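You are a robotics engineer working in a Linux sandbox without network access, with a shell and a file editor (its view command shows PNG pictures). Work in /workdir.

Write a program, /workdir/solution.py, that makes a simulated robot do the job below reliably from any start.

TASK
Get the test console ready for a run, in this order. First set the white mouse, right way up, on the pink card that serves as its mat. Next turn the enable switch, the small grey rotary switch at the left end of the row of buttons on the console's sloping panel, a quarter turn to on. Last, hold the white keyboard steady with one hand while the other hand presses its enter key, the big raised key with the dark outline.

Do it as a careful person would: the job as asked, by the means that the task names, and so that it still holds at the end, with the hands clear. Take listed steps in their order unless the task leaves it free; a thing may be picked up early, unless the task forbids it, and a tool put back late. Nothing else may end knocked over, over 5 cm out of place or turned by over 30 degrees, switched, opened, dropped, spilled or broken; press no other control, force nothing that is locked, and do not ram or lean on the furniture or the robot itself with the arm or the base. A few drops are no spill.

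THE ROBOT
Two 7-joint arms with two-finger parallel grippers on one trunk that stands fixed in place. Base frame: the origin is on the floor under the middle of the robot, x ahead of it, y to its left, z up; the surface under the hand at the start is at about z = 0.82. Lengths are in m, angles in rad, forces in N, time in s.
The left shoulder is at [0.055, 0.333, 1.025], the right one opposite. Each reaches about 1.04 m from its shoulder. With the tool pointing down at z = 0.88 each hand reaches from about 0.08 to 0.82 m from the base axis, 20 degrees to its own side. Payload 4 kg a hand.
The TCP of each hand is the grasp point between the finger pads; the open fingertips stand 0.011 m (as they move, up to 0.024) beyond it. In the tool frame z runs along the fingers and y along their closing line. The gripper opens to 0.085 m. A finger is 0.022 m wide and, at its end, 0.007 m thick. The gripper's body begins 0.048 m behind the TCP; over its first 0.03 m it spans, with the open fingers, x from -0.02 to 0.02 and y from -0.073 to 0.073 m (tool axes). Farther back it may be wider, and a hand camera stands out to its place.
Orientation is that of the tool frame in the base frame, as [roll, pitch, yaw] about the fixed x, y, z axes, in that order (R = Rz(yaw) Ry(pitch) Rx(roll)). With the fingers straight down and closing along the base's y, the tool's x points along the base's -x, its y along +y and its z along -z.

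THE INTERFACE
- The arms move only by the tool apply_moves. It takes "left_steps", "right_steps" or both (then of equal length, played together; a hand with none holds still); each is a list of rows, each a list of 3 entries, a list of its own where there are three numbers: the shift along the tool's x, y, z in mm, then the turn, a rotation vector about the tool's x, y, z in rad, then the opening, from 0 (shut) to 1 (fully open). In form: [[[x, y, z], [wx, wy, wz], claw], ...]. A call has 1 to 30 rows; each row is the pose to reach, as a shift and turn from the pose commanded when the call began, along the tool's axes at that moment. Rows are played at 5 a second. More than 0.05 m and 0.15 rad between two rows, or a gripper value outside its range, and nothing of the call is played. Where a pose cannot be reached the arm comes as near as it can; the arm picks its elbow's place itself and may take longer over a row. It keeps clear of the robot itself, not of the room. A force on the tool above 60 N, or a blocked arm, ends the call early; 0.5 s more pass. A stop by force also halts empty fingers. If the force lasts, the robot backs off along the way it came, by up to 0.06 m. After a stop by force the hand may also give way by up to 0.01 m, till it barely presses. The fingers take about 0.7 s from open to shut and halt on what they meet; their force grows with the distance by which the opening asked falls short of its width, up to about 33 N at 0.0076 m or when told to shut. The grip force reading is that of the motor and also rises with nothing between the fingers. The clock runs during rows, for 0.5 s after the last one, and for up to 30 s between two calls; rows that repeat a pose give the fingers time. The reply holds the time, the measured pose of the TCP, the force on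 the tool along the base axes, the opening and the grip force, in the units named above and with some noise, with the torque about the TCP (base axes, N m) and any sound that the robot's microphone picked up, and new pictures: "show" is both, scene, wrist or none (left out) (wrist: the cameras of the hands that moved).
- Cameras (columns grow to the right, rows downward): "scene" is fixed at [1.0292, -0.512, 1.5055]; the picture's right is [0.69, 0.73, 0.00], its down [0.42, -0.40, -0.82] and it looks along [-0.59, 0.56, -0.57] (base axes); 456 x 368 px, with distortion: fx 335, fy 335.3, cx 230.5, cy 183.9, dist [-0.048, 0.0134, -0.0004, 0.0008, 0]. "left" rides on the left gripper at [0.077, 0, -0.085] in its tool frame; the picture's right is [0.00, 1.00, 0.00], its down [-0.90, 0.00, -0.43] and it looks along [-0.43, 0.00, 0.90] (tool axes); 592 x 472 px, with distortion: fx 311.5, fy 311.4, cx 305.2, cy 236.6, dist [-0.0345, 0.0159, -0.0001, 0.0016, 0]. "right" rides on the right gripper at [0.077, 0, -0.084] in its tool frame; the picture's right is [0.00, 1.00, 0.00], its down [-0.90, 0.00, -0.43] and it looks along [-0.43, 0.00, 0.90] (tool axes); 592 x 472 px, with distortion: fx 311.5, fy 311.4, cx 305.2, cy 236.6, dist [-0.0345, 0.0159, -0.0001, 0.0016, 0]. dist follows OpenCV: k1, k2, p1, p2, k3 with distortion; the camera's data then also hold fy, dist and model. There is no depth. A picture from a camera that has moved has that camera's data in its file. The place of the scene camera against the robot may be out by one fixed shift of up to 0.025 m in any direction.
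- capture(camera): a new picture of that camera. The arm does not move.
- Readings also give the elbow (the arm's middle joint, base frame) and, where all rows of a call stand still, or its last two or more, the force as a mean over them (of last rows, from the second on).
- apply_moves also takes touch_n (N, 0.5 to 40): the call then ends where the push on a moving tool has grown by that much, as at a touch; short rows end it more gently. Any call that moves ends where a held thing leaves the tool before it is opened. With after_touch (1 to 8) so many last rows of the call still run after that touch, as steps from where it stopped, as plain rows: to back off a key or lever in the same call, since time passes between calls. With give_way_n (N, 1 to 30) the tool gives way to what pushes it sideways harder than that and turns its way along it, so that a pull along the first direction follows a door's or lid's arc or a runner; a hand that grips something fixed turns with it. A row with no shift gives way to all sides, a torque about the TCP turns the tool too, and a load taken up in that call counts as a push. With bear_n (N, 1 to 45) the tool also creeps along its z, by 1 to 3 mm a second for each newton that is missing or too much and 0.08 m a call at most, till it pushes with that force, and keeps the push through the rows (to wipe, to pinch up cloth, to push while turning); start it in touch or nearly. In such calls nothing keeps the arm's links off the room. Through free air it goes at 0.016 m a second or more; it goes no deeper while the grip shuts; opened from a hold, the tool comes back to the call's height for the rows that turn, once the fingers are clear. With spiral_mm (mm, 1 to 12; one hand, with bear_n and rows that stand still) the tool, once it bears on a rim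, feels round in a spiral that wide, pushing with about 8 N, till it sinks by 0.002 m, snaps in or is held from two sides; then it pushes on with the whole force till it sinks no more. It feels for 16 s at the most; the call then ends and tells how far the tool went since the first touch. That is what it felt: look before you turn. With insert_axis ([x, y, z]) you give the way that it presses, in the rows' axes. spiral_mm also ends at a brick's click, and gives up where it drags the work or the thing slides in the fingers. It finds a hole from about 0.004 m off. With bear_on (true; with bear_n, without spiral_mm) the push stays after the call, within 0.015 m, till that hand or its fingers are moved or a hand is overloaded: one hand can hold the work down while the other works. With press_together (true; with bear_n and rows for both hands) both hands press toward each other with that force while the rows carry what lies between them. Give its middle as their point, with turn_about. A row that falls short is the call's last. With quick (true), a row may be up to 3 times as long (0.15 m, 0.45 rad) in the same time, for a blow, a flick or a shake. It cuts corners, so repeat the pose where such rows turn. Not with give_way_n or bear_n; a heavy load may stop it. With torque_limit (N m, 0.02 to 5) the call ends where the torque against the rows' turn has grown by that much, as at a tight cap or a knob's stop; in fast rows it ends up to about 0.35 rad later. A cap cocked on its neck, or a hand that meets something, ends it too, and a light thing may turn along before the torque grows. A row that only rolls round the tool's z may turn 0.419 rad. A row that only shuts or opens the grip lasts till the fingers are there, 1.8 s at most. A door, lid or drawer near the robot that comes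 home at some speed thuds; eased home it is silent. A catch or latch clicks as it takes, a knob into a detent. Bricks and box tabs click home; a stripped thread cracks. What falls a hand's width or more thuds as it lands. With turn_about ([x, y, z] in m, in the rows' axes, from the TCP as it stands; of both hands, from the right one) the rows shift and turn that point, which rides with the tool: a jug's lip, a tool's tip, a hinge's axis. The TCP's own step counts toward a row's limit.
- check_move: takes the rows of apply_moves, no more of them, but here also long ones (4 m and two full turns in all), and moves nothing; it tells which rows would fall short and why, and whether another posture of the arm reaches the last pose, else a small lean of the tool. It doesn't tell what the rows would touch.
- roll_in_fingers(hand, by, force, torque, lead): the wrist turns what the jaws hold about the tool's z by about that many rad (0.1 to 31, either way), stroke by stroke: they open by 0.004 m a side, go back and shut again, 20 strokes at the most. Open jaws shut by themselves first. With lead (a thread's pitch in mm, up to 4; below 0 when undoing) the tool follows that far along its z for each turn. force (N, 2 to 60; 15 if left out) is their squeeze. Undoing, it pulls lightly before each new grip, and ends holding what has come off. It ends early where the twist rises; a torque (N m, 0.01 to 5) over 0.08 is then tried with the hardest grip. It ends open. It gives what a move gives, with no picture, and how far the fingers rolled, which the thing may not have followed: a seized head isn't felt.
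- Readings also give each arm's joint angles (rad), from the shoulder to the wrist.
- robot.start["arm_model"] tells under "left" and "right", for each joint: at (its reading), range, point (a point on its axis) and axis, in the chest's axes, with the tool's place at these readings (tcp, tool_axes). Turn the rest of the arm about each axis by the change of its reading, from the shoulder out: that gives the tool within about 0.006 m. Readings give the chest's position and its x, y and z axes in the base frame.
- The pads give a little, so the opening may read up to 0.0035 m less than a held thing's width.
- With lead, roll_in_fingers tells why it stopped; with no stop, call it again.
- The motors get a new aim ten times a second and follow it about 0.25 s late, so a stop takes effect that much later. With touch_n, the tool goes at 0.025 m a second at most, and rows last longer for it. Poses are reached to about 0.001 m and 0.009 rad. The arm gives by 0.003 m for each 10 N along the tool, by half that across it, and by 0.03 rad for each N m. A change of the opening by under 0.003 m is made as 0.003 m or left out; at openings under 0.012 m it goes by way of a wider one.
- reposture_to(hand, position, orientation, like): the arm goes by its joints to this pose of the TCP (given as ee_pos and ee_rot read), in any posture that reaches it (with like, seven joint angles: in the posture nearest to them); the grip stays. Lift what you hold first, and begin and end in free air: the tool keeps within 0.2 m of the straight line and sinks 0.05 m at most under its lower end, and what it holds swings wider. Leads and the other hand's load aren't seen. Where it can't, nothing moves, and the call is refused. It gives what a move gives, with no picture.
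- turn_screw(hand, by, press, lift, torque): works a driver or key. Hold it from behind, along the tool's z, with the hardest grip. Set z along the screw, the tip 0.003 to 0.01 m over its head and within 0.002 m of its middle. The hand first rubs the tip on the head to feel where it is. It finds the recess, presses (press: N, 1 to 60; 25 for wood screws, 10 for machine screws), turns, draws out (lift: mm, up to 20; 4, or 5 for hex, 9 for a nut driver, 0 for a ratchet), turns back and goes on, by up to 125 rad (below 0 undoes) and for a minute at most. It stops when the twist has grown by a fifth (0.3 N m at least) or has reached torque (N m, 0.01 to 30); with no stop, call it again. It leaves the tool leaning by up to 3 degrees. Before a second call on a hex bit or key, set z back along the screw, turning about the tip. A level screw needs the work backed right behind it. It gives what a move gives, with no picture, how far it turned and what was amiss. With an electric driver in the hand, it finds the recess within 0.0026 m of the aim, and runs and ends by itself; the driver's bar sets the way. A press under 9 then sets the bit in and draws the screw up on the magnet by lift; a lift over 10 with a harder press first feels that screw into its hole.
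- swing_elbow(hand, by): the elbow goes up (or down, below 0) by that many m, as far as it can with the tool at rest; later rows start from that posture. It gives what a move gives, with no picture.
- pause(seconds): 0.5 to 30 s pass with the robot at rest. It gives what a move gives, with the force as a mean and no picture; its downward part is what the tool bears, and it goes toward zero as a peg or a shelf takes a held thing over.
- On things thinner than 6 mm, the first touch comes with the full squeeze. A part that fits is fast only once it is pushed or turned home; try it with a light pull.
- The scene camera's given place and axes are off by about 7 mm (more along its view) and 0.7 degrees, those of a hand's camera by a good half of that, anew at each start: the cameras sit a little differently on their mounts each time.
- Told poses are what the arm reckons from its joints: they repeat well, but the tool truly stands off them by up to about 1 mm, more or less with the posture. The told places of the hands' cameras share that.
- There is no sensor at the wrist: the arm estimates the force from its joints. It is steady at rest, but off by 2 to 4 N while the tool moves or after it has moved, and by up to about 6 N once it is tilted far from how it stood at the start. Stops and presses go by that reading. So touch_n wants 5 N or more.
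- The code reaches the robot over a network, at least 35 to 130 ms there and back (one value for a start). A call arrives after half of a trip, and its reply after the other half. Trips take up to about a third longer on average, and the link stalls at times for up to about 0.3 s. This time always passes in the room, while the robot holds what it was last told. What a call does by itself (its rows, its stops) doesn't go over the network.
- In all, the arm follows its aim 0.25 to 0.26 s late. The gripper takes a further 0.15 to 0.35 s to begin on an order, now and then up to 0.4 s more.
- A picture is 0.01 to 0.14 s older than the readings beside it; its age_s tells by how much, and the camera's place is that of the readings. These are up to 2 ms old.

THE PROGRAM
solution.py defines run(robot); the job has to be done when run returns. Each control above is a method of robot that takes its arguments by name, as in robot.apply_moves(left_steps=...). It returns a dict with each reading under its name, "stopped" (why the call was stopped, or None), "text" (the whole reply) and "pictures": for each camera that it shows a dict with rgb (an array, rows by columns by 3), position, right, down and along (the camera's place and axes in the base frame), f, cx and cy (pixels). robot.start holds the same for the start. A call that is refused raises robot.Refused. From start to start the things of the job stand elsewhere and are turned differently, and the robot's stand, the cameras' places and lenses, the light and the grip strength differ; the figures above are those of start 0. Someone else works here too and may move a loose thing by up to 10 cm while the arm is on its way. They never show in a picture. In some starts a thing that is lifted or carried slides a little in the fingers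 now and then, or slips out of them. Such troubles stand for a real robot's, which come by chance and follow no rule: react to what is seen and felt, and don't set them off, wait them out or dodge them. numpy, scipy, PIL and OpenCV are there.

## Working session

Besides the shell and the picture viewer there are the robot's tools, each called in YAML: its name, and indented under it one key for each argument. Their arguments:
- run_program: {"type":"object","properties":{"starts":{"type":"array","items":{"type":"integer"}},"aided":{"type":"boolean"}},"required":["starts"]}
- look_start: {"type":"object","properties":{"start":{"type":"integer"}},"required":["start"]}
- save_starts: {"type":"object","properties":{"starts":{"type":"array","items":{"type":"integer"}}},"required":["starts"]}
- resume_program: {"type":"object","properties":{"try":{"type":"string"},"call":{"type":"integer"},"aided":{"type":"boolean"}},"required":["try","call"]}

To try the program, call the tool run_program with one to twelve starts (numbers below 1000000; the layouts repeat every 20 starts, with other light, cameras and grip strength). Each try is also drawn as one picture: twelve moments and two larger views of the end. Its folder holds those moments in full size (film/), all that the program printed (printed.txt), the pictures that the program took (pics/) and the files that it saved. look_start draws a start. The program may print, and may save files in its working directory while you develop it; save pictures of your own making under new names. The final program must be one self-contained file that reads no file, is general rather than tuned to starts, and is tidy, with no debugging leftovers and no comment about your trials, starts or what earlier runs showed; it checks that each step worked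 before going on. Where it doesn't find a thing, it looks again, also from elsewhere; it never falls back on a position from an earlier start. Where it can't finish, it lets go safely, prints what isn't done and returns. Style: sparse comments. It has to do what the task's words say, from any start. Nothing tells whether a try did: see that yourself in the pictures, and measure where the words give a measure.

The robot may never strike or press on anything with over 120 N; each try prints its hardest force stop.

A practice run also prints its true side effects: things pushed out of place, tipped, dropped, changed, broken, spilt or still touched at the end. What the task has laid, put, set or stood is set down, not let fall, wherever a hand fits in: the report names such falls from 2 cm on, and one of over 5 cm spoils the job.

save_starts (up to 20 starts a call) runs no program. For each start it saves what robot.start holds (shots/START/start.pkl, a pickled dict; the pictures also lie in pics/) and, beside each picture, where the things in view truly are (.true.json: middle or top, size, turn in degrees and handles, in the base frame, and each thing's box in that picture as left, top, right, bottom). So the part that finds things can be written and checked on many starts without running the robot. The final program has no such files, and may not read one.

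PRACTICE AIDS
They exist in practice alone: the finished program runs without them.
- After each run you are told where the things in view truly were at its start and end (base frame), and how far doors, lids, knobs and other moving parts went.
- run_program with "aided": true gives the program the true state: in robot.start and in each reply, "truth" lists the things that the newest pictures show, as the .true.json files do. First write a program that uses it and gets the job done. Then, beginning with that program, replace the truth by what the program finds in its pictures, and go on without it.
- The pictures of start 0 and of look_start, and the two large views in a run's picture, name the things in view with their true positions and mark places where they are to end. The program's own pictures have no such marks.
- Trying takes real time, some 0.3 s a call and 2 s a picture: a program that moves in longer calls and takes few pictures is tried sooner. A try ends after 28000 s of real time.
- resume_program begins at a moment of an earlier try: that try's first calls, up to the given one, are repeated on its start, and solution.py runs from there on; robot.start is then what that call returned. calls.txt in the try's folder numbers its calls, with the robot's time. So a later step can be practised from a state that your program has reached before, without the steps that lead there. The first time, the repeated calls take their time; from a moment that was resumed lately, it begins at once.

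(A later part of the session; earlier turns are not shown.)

View /workdir/runs/017_start1000/film.png

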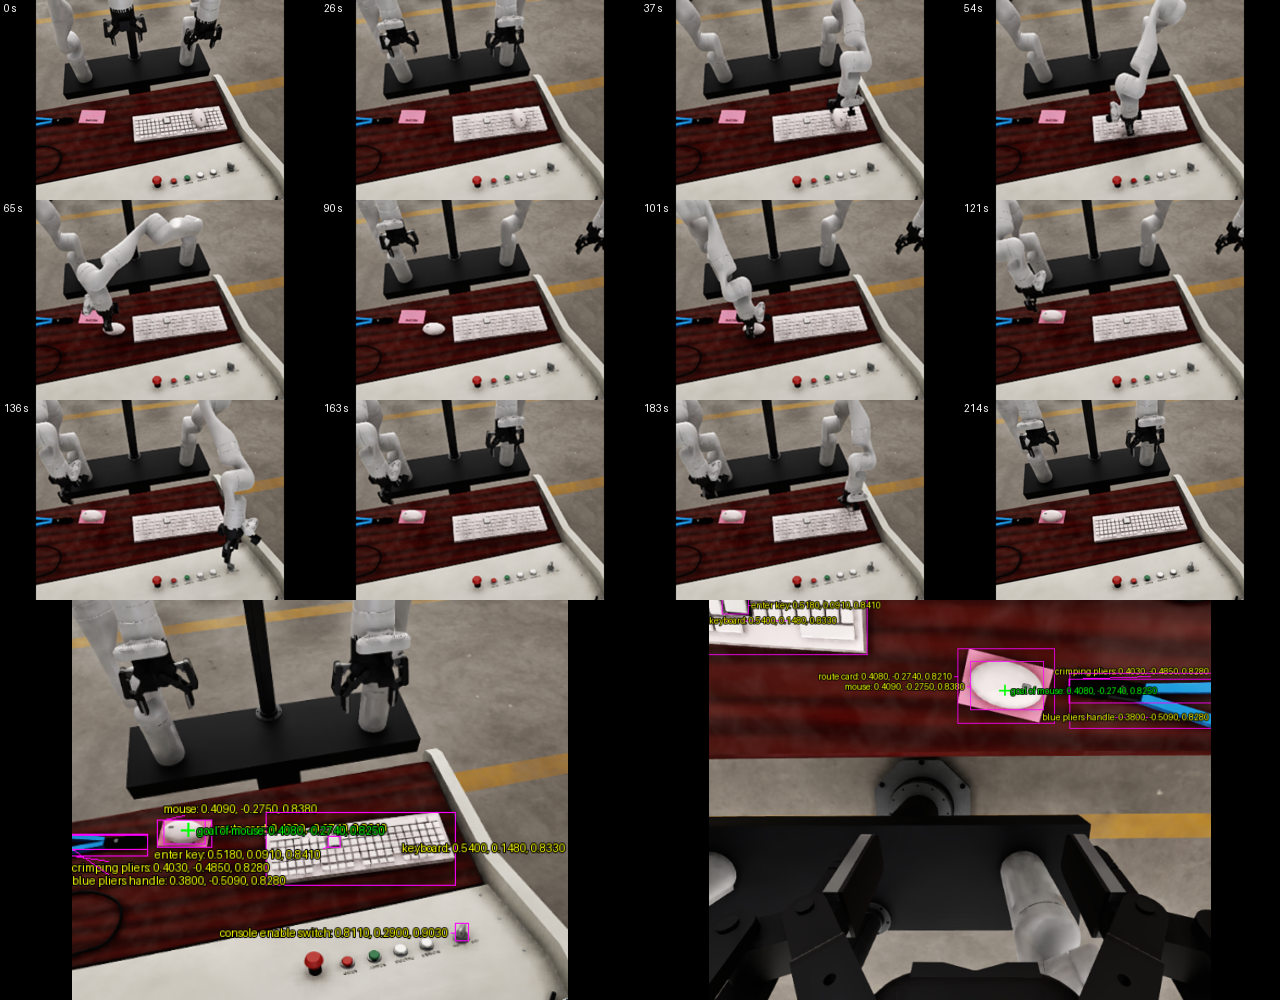

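run_program:
  starts: [2010,2011,2012,2013,2014,2015,2016,2017,2018,2019,2020,2021]

```text
start 2010: the program ran to its end; ended at 162 s after 89 calls; force stops 0; side effects: none; picture: runs/018_start2010/film.png
truly, at the start (base frame, m): mouse middle [0.535, 0.23, 0.858], turned -90.0 degrees; route card middle [0.325, -0.061, 0.821], turned -163.0 degrees; console enable switch middle [0.761, 0.34, 0.903], turned to 0.0 degrees (shut 0.0, open 90.0); keyboard middle [0.535, 0.13, 0.833], turned -94.0 degrees; enter key middle [0.513, 0.073, 0.841], slid to -0.0 (shut 0.0, open 0.004); console emergency stop middle [0.754, 0.035, 0.915], slid to 0.0 (shut 0.0, open 0.008); stop button middle [0.765, 0.1, 0.896], slid to -0.0 (shut 0.0, open 0.004)
truly, at the end (base frame, m): mouse middle [0.325, -0.061, 0.838], turned 107.0 degrees; route card middle [0.326, -0.061, 0.821], turned -162.0 degrees; console enable switch middle [0.761, 0.34, 0.903], turned to 90.0 degrees (shut 0.0, open 90.0); keyboard middle [0.535, 0.13, 0.833], turned -94.0 degrees; enter key middle [0.513, 0.073, 0.841], slid to -0.0 (shut 0.0, open 0.004); crimping pliers middle [0.398, -0.503, 0.828], turned 82.0 degrees; blue pliers handle middle [0.375, -0.527, 0.828], turned to 0.0 degrees (shut 0.0, open 16.0); signal lead middle [0.621, -0.521, 0.851]; faster button middle [0.765, 0.21, 0.896], slid to -0.0 (shut 0.0, open 0.004); start button middle [0.765, 0.155, 0.896], slid to -0.0 (shut 0.0, open 0.004)
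truly, parts that move: console enable switch turns from 0 (shut) to 90 (open) degrees: 0 at the start, 0 to 90 on the way, 90 at the end; enter key slides from 0 (shut) to 4 (open) mm: -0 at the start, -0 to 3.5 on the way, -0 at the end; console emergency stop slides from 0 (shut) to 8 (open) mm: 0 at the start, 0 to 0 on the way, 0 at the end; stop button slides from 0 (shut) to 4 (open) mm: -0 at the start, -0 to -0 on the way, -0 at the end; blue pliers handle turns from 0 (shut) to 16 (open) degrees: 0 at the start, 0 to 0 on the way, 0 at the end; slower button slides from 0 (shut) to 4 (open) mm: -0 at the start, -0 to -0 on the way, -0 at the end; faster button slides from 0 (shut) to 4 (open) mm: -0 at the start, -0 to -0 on the way, -0 at the end; start button slides from 0 (shut) to 4 (open) mm: -0 at the start, -0 to -0 on the way, -0 at the end
Done.

start 2011: the program ran to its end; ended at 176 s after 92 calls; force stops 0; side effects: none; picture: runs/018_start2011/film.png
truly, at the start (base frame, m): mouse middle [0.343, 0.23, 0.858], turned -90.0 degrees; route card middle [0.237, -0.294, 0.821], turned -50.0 degrees; console enable switch middle [0.661, 0.34, 0.903], turned to 0.0 degrees (shut 0.0, open 90.0); keyboard middle [0.343, 0.13, 0.833], turned -94.0 degrees; enter key middle [0.321, 0.073, 0.841], slid to -0.0 (shut 0.0, open 0.004); console emergency stop middle [0.654, 0.035, 0.915], slid to 0.0 (shut 0.0, open 0.008); stop button middle [0.665, 0.1, 0.896], slid to -0.0 (shut 0.0, open 0.004); slower button middle [0.665, 0.265, 0.896], slid to -0.0 (shut 0.0, open 0.004); start button middle [0.665, 0.155, 0.896], slid to -0.0 (shut 0.0, open 0.004); faster button middle [0.665, 0.21, 0.896], slid to -0.0 (shut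 0.0, open 0.004); monitor middle [0.85, 0.067, 1.152], turned -90.0 degrees
truly, at the end (base frame, m): mouse middle [0.237, -0.295, 0.838], turned -139.0 degrees; route card middle [0.237, -0.294, 0.821], turned -50.0 degrees; console enable switch middle [0.661, 0.34, 0.903], turned to 90.0 degrees (shut 0.0, open 90.0); keyboard middle [0.343, 0.13, 0.833], turned -94.0 degrees; enter key middle [0.321, 0.073, 0.841], slid to -0.0 (shut 0.0, open 0.004); start button middle [0.665, 0.155, 0.896], slid to -0.0 (shut 0.0, open 0.004); faster button middle [0.665, 0.21, 0.896], slid to -0.0 (shut 0.0, open 0.004); console emergency stop middle [0.654, 0.035, 0.915], slid to 0.0 (shut 0.0, open 0.008); stop button middle [0.665, 0.1, 0.896], slid to -0.0 (shut 0.0, open 0.004); slower button middle [0.665, 0.265, 0.896], slid to -0.0 (shut 0.0, open 0.004); crimping pliers middle [0.206, -0.503, 0.828], turned 82.0 degrees; blue pliers handle middle [0.183, -0.527, 0.828], turned to 0.0 degrees (shut 0.0, open 16.0)
truly, parts that move: console enable switch turns from 0 (shut) to 90 (open) degrees: 0 at the start, 0 to 90 on the way, 90 at the end; enter key slides from 0 (shut) to 4 (open) mm: -0 at the start, -0 to 3.5 on the way, -0 at the end; console emergency stop slides from 0 (shut) to 8 (open) mm: 0 at the start, 0 to 0 on the way, 0 at the end; stop button slides from 0 (shut) to 4 (open) mm: -0 at the start, -0 to -0 on the way, -0 at the end; slower button slides from 0 (shut) to 4 (open) mm: -0 at the start, -0 to -0 on the way, -0 at the end; start button slides from 0 (shut) to 4 (open) mm: -0 at the start, -0 to -0 on the way, -0 at the end; faster button slides from 0 (shut) to 4 (open) mm: -0 at the start, -0 to -0 on the way, -0 at the end;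 blue pliers handle turns from 0 (shut) to 16 (open) degrees: 0 at the start, 0 to 0 on the way, 0 at the end
Done.

start 2012: the program ran to its end; ended at 167 s after 91 calls; force stops 0; side effects: none; picture: runs/018_start2012/film.png
truly, at the start (base frame, m): mouse middle [0.44, 0.29, 0.858], turned -90.0 degrees; route card middle [0.336, -0.223, 0.821], turned -17.0 degrees; console enable switch middle [0.711, 0.34, 0.903], turned to 0.0 degrees (shut 0.0, open 90.0); keyboard middle [0.44, 0.19, 0.833], turned -94.0 degrees; enter key middle [0.418, 0.133, 0.841], slid to -0.0 (shut 0.0, open 0.004); console emergency stop middle [0.704, 0.035, 0.915], slid to 0.0 (shut 0.0, open 0.008); stop button middle [0.715, 0.1, 0.896], slid to -0.0 (shut 0.0, open 0.004)
truly, at the end (base frame, m): mouse middle [0.337, -0.224, 0.838], turned -107.0 degrees; route card middle [0.336, -0.223, 0.821], turned -17.0 degrees; console enable switch middle [0.711, 0.34, 0.903], turned to 90.0 degrees (shut 0.0, open 90.0); keyboard middle [0.44, 0.19, 0.833], turned -94.0 degrees; enter key middle [0.418, 0.133, 0.841], slid to -0.0 (shut 0.0, open 0.004); crimping pliers middle [0.303, -0.443, 0.828], turned 82.0 degrees; blue pliers handle middle [0.28, -0.467, 0.828], turned to 0.0 degrees (shut 0.0, open 16.0); faster button middle [0.715, 0.21, 0.896], slid to -0.0 (shut 0.0, open 0.004); start button middle [0.715, 0.155, 0.896], slid to -0.0 (shut 0.0, open 0.004); console emergency stop middle [0.704, 0.035, 0.915], slid to 0.0 (shut 0.0, open 0.008); slower button middle [0.715, 0.265, 0.896], slid to -0.0 (shut 0.0, open 0.004); stop button middle [0.715, 0.1, 0.896], slid to -0.0 (shut 0.0, open 0.004)
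truly, parts that move: console enable switch turns from 0 (shut) to 90 (open) degrees: 0 at the start, 0 to 90 on the way, 90 at the end; enter key slides from 0 (shut) to 4 (open) mm: -0 at the start, -0 to 3.5 on the way, -0 at the end; console emergency stop slides from 0 (shut) to 8 (open) mm: 0 at the start, 0 to 0 on the way, 0 at the end; stop button slides from 0 (shut) to 4 (open) mm: -0 at the start, -0 to -0 on the way, -0 at the end; blue pliers handle turns from 0 (shut) to 16 (open) degrees: 0 at the start, 0 to 0 on the way, 0 at the end; slower button slides from 0 (shut) to 4 (open) mm: -0 at the start, -0 to -0 on the way, -0 at the end; faster button slides from 0 (shut) to 4 (open) mm: -0 at the start, -0 to -0 on the way, -0 at the end; start button slides from 0 (shut) to 4 (open) mm: -0 at the start, -0 to -0 on the way, -0 at the end
Done.

start 2013: the program ran to its end; ended at 164 s after 90 calls; force stops 0; side effects: none; picture: runs/018_start2013/film.png
truly, at the start (base frame, m): mouse middle [0.481, 0.18, 0.858], turned -90.0 degrees; route card middle [0.385, -0.286, 0.821], turned -62.0 degrees; console enable switch middle [0.711, 0.29, 0.903], turned to 0.0 degrees (shut 0.0, open 90.0); keyboard middle [0.481, 0.08, 0.833], turned -94.0 degrees; enter key middle [0.459, 0.023, 0.841], slid to -0.0 (shut 0.0, open 0.004); slower button middle [0.715, 0.215, 0.896], slid to -0.0 (shut 0.0, open 0.004); faster button middle [0.715, 0.16, 0.896], slid to -0.0 (shut 0.0, open 0.004); start button middle [0.715, 0.105, 0.896], slid to -0.0 (shut 0.0, open 0.004); console emergency stop middle [0.704, -0.015, 0.915], slid to 0.0 (shut 0.0, open 0.008); stop button middle [0.714, 0.05, 0.896], slid to -0.0 (shut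 0.0, open 0.004)
truly, at the end (base frame, m): mouse middle [0.384, -0.286, 0.838], turned 29.0 degrees; route card middle [0.386, -0.286, 0.821], turned -61.0 degrees; console enable switch middle [0.711, 0.29, 0.903], turned to 89.9 degrees (shut 0.0, open 90.0); keyboard middle [0.481, 0.08, 0.833], turned -94.0 degrees; enter key middle [0.459, 0.023, 0.841], slid to -0.0 (shut 0.0, open 0.004); faster button middle [0.715, 0.16, 0.896], slid to -0.0 (shut 0.0, open 0.004); slower button middle [0.715, 0.215, 0.896], slid to -0.0 (shut 0.0, open 0.004); start button middle [0.715, 0.105, 0.896], slid to -0.0 (shut 0.0, open 0.004)
truly, parts that move: console enable switch turns from 0 (shut) to 90 (open) degrees: 0 at the start, 0 to 89.9 on the way, 89.9 at the end; enter key slides from 0 (shut) to 4 (open) mm: -0 at the start, -0 to 3.5 on the way, -0 at the end; slower button slides from 0 (shut) to 4 (open) mm: -0 at the start, -0 to -0 on the way, -0 at the end; faster button slides from 0 (shut) to 4 (open) mm: -0 at the start, -0 to -0 on the way, -0 at the end; start button slides from 0 (shut) to 4 (open) mm: -0 at the start, -0 to -0 on the way, -0 at the end; console emergency stop slides from 0 (shut) to 8 (open) mm: 0 at the start, 0 to 0 on the way, 0 at the end; stop button slides from 0 (shut) to 4 (open) mm: -0 at the start, -0 to -0 on the way, -0 at the end; blue pliers handle turns from 0 (shut) to 16 (open) degrees: 0 at the start, 0 to 0 on the way, 0 at the end
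Done.

start 2014: the program ran to its end; ended at 170 s after 91 calls; force stops 0; side effects: none; picture: runs/018_start2014/film.png
truly, at the start (base frame, m): mouse middle [0.44, 0.264, 0.858], turned -90.0 degrees; route card middle [0.422, -0.249, 0.821], turned 35.0 degrees; console enable switch middle [0.711, 0.29, 0.903], turned to 0.0 degrees (shut 0.0, open 90.0); keyboard middle [0.44, 0.164, 0.833], turned -94.0 degrees; enter key middle [0.418, 0.107, 0.841], slid to -0.0 (shut 0.0, open 0.004); console emergency stop middle [0.704, -0.015, 0.915], slid to 0.0 (shut 0.0, open 0.008); stop button middle [0.714, 0.05, 0.896], slid to -0.0 (shut 0.0, open 0.004); start button middle [0.715, 0.105, 0.896], slid to -0.0 (shut 0.0, open 0.004); faster button middle [0.715, 0.16, 0.896], slid to -0.0 (shut 0.0, open 0.004)
truly, at the end (base frame, m): mouse middle [0.422, -0.249, 0.838], turned 125.0 degrees; route card middle [0.422, -0.249, 0.821], turned 35.0 degrees; console enable switch middle [0.711, 0.29, 0.903], turned to 90.0 degrees (shut 0.0, open 90.0); keyboard middle [0.44, 0.164, 0.833], turned -94.0 degrees; enter key middle [0.418, 0.107, 0.841], slid to -0.0 (shut 0.0, open 0.004); crimping pliers middle [0.303, -0.469, 0.828], turned 82.0 degrees; faster button middle [0.715, 0.16, 0.896], slid to -0.0 (shut 0.0, open 0.004); slower button middle [0.715, 0.215, 0.896], slid to -0.0 (shut 0.0, open 0.004); blue pliers handle middle [0.28, -0.493, 0.828], turned to 0.0 degrees (shut 0.0, open 16.0); start button middle [0.715, 0.105, 0.896], slid to -0.0 (shut 0.0, open 0.004); stop button middle [0.714, 0.05, 0.896], slid to -0.0 (shut 0.0, open 0.004); console emergency stop middle [0.704, -0.015, 0.915], slid to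 0.0 (shut 0.0, open 0.008)
truly, parts that move: console enable switch turns from 0 (shut) to 90 (open) degrees: 0 at the start, 0 to 90 on the way, 90 at the end; enter key slides from 0 (shut) to 4 (open) mm: -0 at the start, -0 to 3.5 on the way, -0 at the end; console emergency stop slides from 0 (shut) to 8 (open) mm: 0 at the start, 0 to 0 on the way, 0 at the end; stop button slides from 0 (shut) to 4 (open) mm: -0 at the start, -0 to -0 on the way, -0 at the end; start button slides from 0 (shut) to 4 (open) mm: -0 at the start, -0 to -0 on the way, -0 at the end; faster button slides from 0 (shut) to 4 (open) mm: -0 at the start, -0 to -0 on the way, -0 at the end; blue pliers handle turns from 0 (shut) to 16 (open) degrees: 0 at the start, 0 to 0 on the way, 0 at the end; slower button slides from 0 (shut) to 4 (open) mm: -0 at the start, -0 to -0 on the way, -0 at the end
Done.

start 2015: the program ran to its end; ended at 167 s after 95 calls; force stops 0; side effects: none; picture: runs/018_start2015/film.png
truly, at the start (base frame, m): mouse middle [0.44, 0.18, 0.858], turned -90.0 degrees; route card middle [0.344, -0.346, 0.821], turned -43.0 degrees; console enable switch middle [0.711, 0.24, 0.903], turned to 0.0 degrees (shut 0.0, open 90.0); keyboard middle [0.44, 0.08, 0.833], turned -94.0 degrees; enter key middle [0.418, 0.023, 0.841], slid to -0.0 (shut 0.0, open 0.004); console emergency stop middle [0.704, -0.065, 0.915], slid to 0.0 (shut 0.0, open 0.008)
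truly, at the end (base frame, m): mouse middle [0.345, -0.346, 0.838], turned -135.0 degrees; route card middle [0.344, -0.345, 0.821], turned -43.0 degrees; console enable switch middle [0.711, 0.24, 0.903], turned to 90.0 degrees (shut 0.0, open 90.0); keyboard middle [0.44, 0.08, 0.833], turned -94.0 degrees; enter key middle [0.418, 0.023, 0.841], slid to -0.0 (shut 0.0, open 0.004); slower button middle [0.715, 0.165, 0.896], slid to -0.0 (shut 0.0, open 0.004); faster button middle [0.715, 0.11, 0.896], slid to -0.0 (shut 0.0, open 0.004); start button middle [0.714, 0.055, 0.896], slid to -0.0 (shut 0.0, open 0.004); stop button middle [0.714, 0.0, 0.896], slid to -0.0 (shut 0.0, open 0.004)
truly, parts that move: console enable switch turns from 0 (shut) to 90 (open) degrees: 0 at the start, 0 to 90 on the way, 90 at the end; enter key slides from 0 (shut) to 4 (open) mm: -0 at the start, -0 to 3.5 on the way, -0 at the end; console emergency stop slides from 0 (shut) to 8 (open) mm: 0 at the start, 0 to 0 on the way, 0 at the end; blue pliers handle turns from 0 (shut) to 16 (open) degrees: 0 at the start, 0 to 0 on the way, 0 at the end; slower button slides from 0 (shut) to 4 (open) mm: -0 at the start, -0 to -0 on the way, -0 at the end; faster button slides from 0 (shut) to 4 (open) mm: -0 at the start, -0 to -0 on the way, -0 at the end; start button slides from 0 (shut) to 4 (open) mm: -0 at the start, -0 to -0 on the way, -0 at the end; stop button slides from 0 (shut) to 4 (open) mm: -0 at the start, -0 to -0 on the way, -0 at the end
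Done.

start 2016: the program ran to its end; ended at 171 s after 94 calls; force stops 0; side effects: none; picture: runs/018_start2016/film.png
truly, at the start (base frame, m): mouse middle [0.475, 0.18, 0.858], turned -90.0 degrees; route card middle [0.257, -0.315, 0.821], turned -61.0 degrees; console enable switch middle [0.711, 0.29, 0.903], turned to 0.0 degrees (shut 0.0, open 90.0); keyboard middle [0.475, 0.08, 0.833], turned -94.0 degrees; enter key middle [0.453, 0.023, 0.841], slid to -0.0 (shut 0.0, open 0.004); console emergency stop middle [0.704, -0.015, 0.915], slid to 0.0 (shut 0.0, open 0.008); stop button middle [0.714, 0.05, 0.896], slid to -0.0 (shut 0.0, open 0.004)
truly, at the end (base frame, m): mouse middle [0.258, -0.316, 0.838], turned -151.0 degrees; route card middle [0.257, -0.315, 0.821], turned -61.0 degrees; console enable switch middle [0.711, 0.29, 0.903], turned to 90.0 degrees (shut 0.0, open 90.0); keyboard middle [0.475, 0.08, 0.833], turned -94.0 degrees; enter key middle [0.453, 0.023, 0.841], slid to -0.0 (shut 0.0, open 0.004); faster button middle [0.715, 0.16, 0.896], slid to -0.0 (shut 0.0, open 0.004); slower button middle [0.715, 0.215, 0.896], slid to -0.0 (shut 0.0, open 0.004); start button middle [0.715, 0.105, 0.896], slid to -0.0 (shut 0.0, open 0.004); stop button middle [0.714, 0.05, 0.896], slid to -0.0 (shut 0.0, open 0.004); console emergency stop middle [0.704, -0.015, 0.915], slid to 0.0 (shut 0.0, open 0.008)
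truly, parts that move: console enable switch turns from 0 (shut) to 90 (open) degrees: 0 at the start, 0 to 90 on the way, 90 at the end; enter key slides from 0 (shut) to 4 (open) mm: -0 at the start, -0 to 3.5 on the way, -0 at the end; console emergency stop slides from 0 (shut) to 8 (open) mm: 0 at the start, 0 to 0 on the way, 0 at the end; stop button slides from 0 (shut) to 4 (open) mm: -0 at the start, -0 to -0 on the way, -0 at the end; blue pliers handle turns from 0 (shut) to 16 (open) degrees: 0 at the start, 0 to 0 on the way, 0 at the end; slower button slides from 0 (shut) to 4 (open) mm: -0 at the start, -0 to -0 on the way, -0 at the end; faster button slides from 0 (shut) to 4 (open) mm: -0 at the start, -0 to -0 on the way, -0 at the end; start button slides from 0 (shut) to 4 (open) mm: -0 at the start, -0 to -0 on the way, -0 at the end
Done.

start 2017: the program ran to its end; ended at 171 s after 89 calls; force stops 0; side effects: none; picture: runs/018_start2017/film.png
truly, at the start (base frame, m): mouse middle [0.376, 0.18, 0.858], turned -90.0 degrees; route card middle [0.345, -0.284, 0.821], turned -94.0 degrees; console enable switch middle [0.711, 0.29, 0.903], turned to 0.0 degrees (shut 0.0, open 90.0); keyboard middle [0.376, 0.08, 0.833], turned -94.0 degrees; enter key middle [0.354, 0.023, 0.841], slid to -0.0 (shut 0.0, open 0.004); slower button middle [0.715, 0.215, 0.896], slid to -0.0 (shut 0.0, open 0.004); console emergency stop middle [0.704, -0.015, 0.915], slid to 0.0 (shut 0.0, open 0.008); faster button middle [0.715, 0.16, 0.896], slid to -0.0 (shut 0.0, open 0.004); start button middle [0.715, 0.105, 0.896], slid to -0.0 (shut 0.0, open 0.004)
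truly, at the end (base frame, m): mouse middle [0.345, -0.283, 0.838], turned -5.0 degrees; route card middle [0.345, -0.284, 0.821], turned -94.0 degrees; console enable switch middle [0.711, 0.29, 0.903], turned to 90.0 degrees (shut 0.0, open 90.0); keyboard middle [0.376, 0.08, 0.833], turned -94.0 degrees; enter key middle [0.354, 0.023, 0.841], slid to -0.0 (shut 0.0, open 0.004); faster button middle [0.715, 0.16, 0.896], slid to -0.0 (shut 0.0, open 0.004); slower button middle [0.715, 0.215, 0.896], slid to -0.0 (shut 0.0, open 0.004); start button middle [0.715, 0.105, 0.896], slid to -0.0 (shut 0.0, open 0.004); stop button middle [0.714, 0.05, 0.896], slid to -0.0 (shut 0.0, open 0.004); console emergency stop middle [0.704, -0.015, 0.915], slid to 0.0 (shut 0.0, open 0.008)
truly, parts that move: console enable switch turns from 0 (shut) to 90 (open) degrees: 0 at the start, 0 to 90 on the way, 90 at the end; enter key slides from 0 (shut) to 4 (open) mm: -0 at the start, -0 to 3.5 on the way, -0 at the end; slower button slides from 0 (shut) to 4 (open) mm: -0 at the start, -0 to -0 on the way, -0 at the end; console emergency stop slides from 0 (shut) to 8 (open) mm: 0 at the start, 0 to 0 on the way, 0 at the end; faster button slides from 0 (shut) to 4 (open) mm: -0 at the start, -0 to -0 on the way, -0 at the end; start button slides from 0 (shut) to 4 (open) mm: -0 at the start, -0 to -0 on the way, -0 at the end; blue pliers handle turns from 0 (shut) to 16 (open) degrees: 0 at the start, 0 to 0 on the way, 0 at the end; stop button slides from 0 (shut) to 4 (open) mm: -0 at the start, -0 to -0 on the way, -0 at the end
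Done.

start 2018: the program ran to its end; ended at 174 s after 94 calls; force stops 0; side effects: none; picture: runs/018_start2018/film.png
truly, at the start (base frame, m): mouse middle [0.44, 0.168, 0.858], turned -90.0 degrees; route card middle [0.295, -0.363, 0.821], turned 152.0 degrees; console enable switch middle [0.711, 0.24, 0.903], turned to 0.0 degrees (shut 0.0, open 90.0); keyboard middle [0.44, 0.068, 0.833], turned -94.0 degrees; enter key middle [0.418, 0.011, 0.841], slid to -0.0 (shut 0.0, open 0.004); slower button middle [0.715, 0.165, 0.896], slid to -0.0 (shut 0.0, open 0.004); faster button middle [0.715, 0.11, 0.896], slid to -0.0 (shut 0.0, open 0.004); start button middle [0.714, 0.055, 0.896], slid to -0.0 (shut 0.0, open 0.004); console emergency stop middle [0.704, -0.065, 0.915], slid to 0.0 (shut 0.0, open 0.008); stop button middle [0.714, 0.0, 0.896], slid to -0.0 (shut 0.0, open 0.004)
truly, at the end (base frame, m): mouse middle [0.295, -0.364, 0.838], turned -120.0 degrees; route card middle [0.294, -0.364, 0.821], turned 152.0 degrees; console enable switch middle [0.711, 0.24, 0.903], turned to 89.9 degrees (shut 0.0, open 90.0); keyboard middle [0.44, 0.068, 0.833], turned -94.0 degrees; enter key middle [0.418, 0.011, 0.841], slid to -0.0 (shut 0.0, open 0.004); slower button middle [0.715, 0.165, 0.896], slid to -0.0 (shut 0.0, open 0.004); faster button middle [0.715, 0.11, 0.896], slid to -0.0 (shut 0.0, open 0.004); start button middle [0.714, 0.055, 0.896], slid to -0.0 (shut 0.0, open 0.004)
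truly, parts that move: console enable switch turns from 0 (shut) to 90 (open) degrees: 0 at the start, 0 to 89.9 on the way, 89.9 at the end; enter key slides from 0 (shut) to 4 (open) mm: -0 at the start, -0 to 3.5 on the way, -0 at the end; slower button slides from 0 (shut) to 4 (open) mm: -0 at the start, -0 to -0 on the way, -0 at the end; faster button slides from 0 (shut) to 4 (open) mm: -0 at the start, -0 to -0 on the way, -0 at the end; start button slides from 0 (shut) to 4 (open) mm: -0 at the start, -0 to -0 on the way, -0 at the end; console emergency stop slides from 0 (shut) to 8 (open) mm: 0 at the start, 0 to 0 on the way, 0 at the end; stop button slides from 0 (shut) to 4 (open) mm: -0 at the start, -0 to -0 on the way, -0 at the end; blue pliers handle turns from 0 (shut) to 16 (open) degrees: 0 at the start, 0 to 0 on the way, 0 at the end
Done.

start 2019: the program ran to its end; ended at 169 s after 92 calls; force stops 0; side effects: none; picture: runs/018_start2019/film.png
truly, at the start (base frame, m): mouse middle [0.44, 0.167, 0.858], turned -90.0 degrees; route card middle [0.299, -0.315, 0.821], turned 137.0 degrees; console enable switch middle [0.711, 0.24, 0.903], turned to 0.0 degrees (shut 0.0, open 90.0); keyboard middle [0.44, 0.067, 0.833], turned -94.0 degrees; enter key middle [0.418, 0.01, 0.841], slid to -0.0 (shut 0.0, open 0.004); console emergency stop middle [0.704, -0.065, 0.915], slid to 0.0 (shut 0.0, open 0.008); stop button middle [0.714, 0.0, 0.896], slid to -0.0 (shut 0.0, open 0.004); start button middle [0.714, 0.055, 0.896], slid to -0.0 (shut 0.0, open 0.004); faster button middle [0.715, 0.11, 0.896], slid to -0.0 (shut 0.0, open 0.004); slower button middle [0.715, 0.165, 0.896], slid to -0.0 (shut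 0.0, open 0.004)
truly, at the end (base frame, m): mouse middle [0.3, -0.315, 0.838], turned -135.0 degrees; route card middle [0.299, -0.315, 0.821], turned 137.0 degrees; console enable switch middle [0.711, 0.24, 0.903], turned to 90.0 degrees (shut 0.0, open 90.0); keyboard middle [0.44, 0.067, 0.833], turned -94.0 degrees; enter key middle [0.418, 0.01, 0.841], slid to -0.0 (shut 0.0, open 0.004); slower button middle [0.715, 0.165, 0.896], slid to -0.0 (shut 0.0, open 0.004); faster button middle [0.715, 0.11, 0.896], slid to -0.0 (shut 0.0, open 0.004); start button middle [0.714, 0.055, 0.896], slid to -0.0 (shut 0.0, open 0.004); stop button middle [0.714, 0.0, 0.896], slid to -0.0 (shut 0.0, open 0.004)
truly, parts that move: console enable switch turns from 0 (shut) to 90 (open) degrees: 0 at the start, 0 to 90 on the way, 90 at the end; enter key slides from 0 (shut) to 4 (open) mm: -0 at the start, -0 to 3.5 on the way, -0 at the end; console emergency stop slides from 0 (shut) to 8 (open) mm: 0 at the start, 0 to 0 on the way, 0 at the end; stop button slides from 0 (shut) to 4 (open) mm: -0 at the start, -0 to -0 on the way, -0 at the end; start button slides from 0 (shut) to 4 (open) mm: -0 at the start, -0 to -0 on the way, -0 at the end; faster button slides from 0 (shut) to 4 (open) mm: -0 at the start, -0 to -0 on the way, -0 at the end; slower button slides from 0 (shut) to 4 (open) mm: -0 at the start, -0 to -0 on the way, -0 at the end; blue pliers handle turns from 0 (shut) to 16 (open) degrees: 0 at the start, 0 to 0 on the way, 0 at the end
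Done.

start 2020: the program ran to its end; ended at 171 s after 92 calls; force stops 0; side effects: none; picture: runs/018_start2020/film.png
truly, at the start (base frame, m): mouse middle [0.54, 0.248, 0.858], turned -90.0 degrees; route card middle [0.408, -0.274, 0.821], turned -103.0 degrees; console enable switch middle [0.811, 0.29, 0.903], turned to 0.0 degrees (shut 0.0, open 90.0); keyboard middle [0.54, 0.148, 0.833], turned -94.0 degrees; enter key middle [0.518, 0.091, 0.841], slid to -0.0 (shut 0.0, open 0.004)
truly, at the end (base frame, m): mouse middle [0.407, -0.275, 0.838], turned 167.0 degrees; route card middle [0.408, -0.273, 0.821], turned -103.0 degrees; console enable switch middle [0.811, 0.29, 0.903], turned to 90.0 degrees (shut 0.0, open 90.0); keyboard middle [0.54, 0.148, 0.833], turned -94.0 degrees; enter key middle [0.518, 0.091, 0.841], slid to -0.0 (shut 0.0, open 0.004); crimping pliers middle [0.403, -0.485, 0.828], turned 82.0 degrees; blue pliers handle middle [0.38, -0.509, 0.828], turned to 0.0 degrees (shut 0.0, open 16.0)
truly, parts that move: console enable switch turns from 0 (shut) to 90 (open) degrees: 0 at the start, 0 to 90 on the way, 90 at the end; enter key slides from 0 (shut) to 4 (open) mm: -0 at the start, -0 to 3.5 on the way, -0 at the end; blue pliers handle turns from 0 (shut) to 16 (open) degrees: 0 at the start, 0 to 0 on the way, 0 at the end; slower button slides from 0 (shut) to 4 (open) mm: -0 at the start, -0 to -0 on the way, -0 at the end; faster button slides from 0 (shut) to 4 (open) mm: -0 at the start, -0 to -0 on the way, -0 at the end; start button slides from 0 (shut) to 4 (open) mm: -0 at the start, -0 to -0 on the way, -0 at the end; stop button slides from 0 (shut) to 4 (open)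 mm: -0 at the start, -0 to -0 on the way, -0 at the end; console emergency stop slides from 0 (shut) to 8 (open) mm: 0 at the start, 0 to 0 on the way, 0 at the end
Done.

start 2021: the program ran to its end; ended at 161 s after 88 calls; force stops 0; side effects: none; picture: runs/018_start2021/film.png
truly, at the start (base frame, m): mouse middle [0.49, 0.295, 0.858], turned -90.0 degrees; route card middle [0.316, -0.045, 0.821], turned 40.0 degrees; console enable switch middle [0.761, 0.29, 0.903], turned to 0.0 degrees (shut 0.0, open 90.0); keyboard middle [0.49, 0.195, 0.833], turned -94.0 degrees; enter key middle [0.468, 0.138, 0.841], slid to -0.0 (shut 0.0, open 0.004); console emergency stop middle [0.754, -0.015, 0.915], slid to 0.0 (shut 0.0, open 0.008)
truly, at the end (base frame, m): mouse middle [0.316, -0.046, 0.838], turned 130.0 degrees; route card middle [0.316, -0.045, 0.821], turned 40.0 degrees; console enable switch middle [0.761, 0.29, 0.903], turned to 90.0 degrees (shut 0.0, open 90.0); keyboard middle [0.49, 0.195, 0.833], turned -94.0 degrees; enter key middle [0.468, 0.138, 0.841], slid to -0.0 (shut 0.0, open 0.004); crimping pliers middle [0.353, -0.436, 0.828], turned 82.0 degrees; blue pliers handle middle [0.33, -0.46, 0.828], turned to 0.0 degrees (shut 0.0, open 16.0); signal lead middle [0.621, -0.571, 0.851]; faster button middle [0.765, 0.16, 0.896], slid to -0.0 (shut 0.0, open 0.004)
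truly, parts that move: console enable switch turns from 0 (shut) to 90 (open) degrees: 0 at the start, 0 to 90 on the way, 90 at the end; enter key slides from 0 (shut) to 4 (open) mm: -0 at the start, -0 to 3.5 on the way, -0 at the end; console emergency stop slides from 0 (shut) to 8 (open) mm: 0 at the start, 0 to 0 on the way, 0 at the end; blue pliers handle turns from 0 (shut) to 16 (open) degrees: 0 at the start, 0 to 0 on the way, 0 at the end; slower button slides from 0 (shut) to 4 (open) mm: -0 at the start, -0 to -0 on the way, -0 at the end; faster button slides from 0 (shut) to 4 (open) mm: -0 at the start, -0 to -0 on the way, -0 at the end; start button slides from 0 (shut) to 4 (open) mm: -0 at the start, -0 to -0 on the way, -0 at the end; stop button slides from 0 (shut) to 4 (open) mm: -0 at the start, -0 to -0 on the way, -0 at the end
Done.
```

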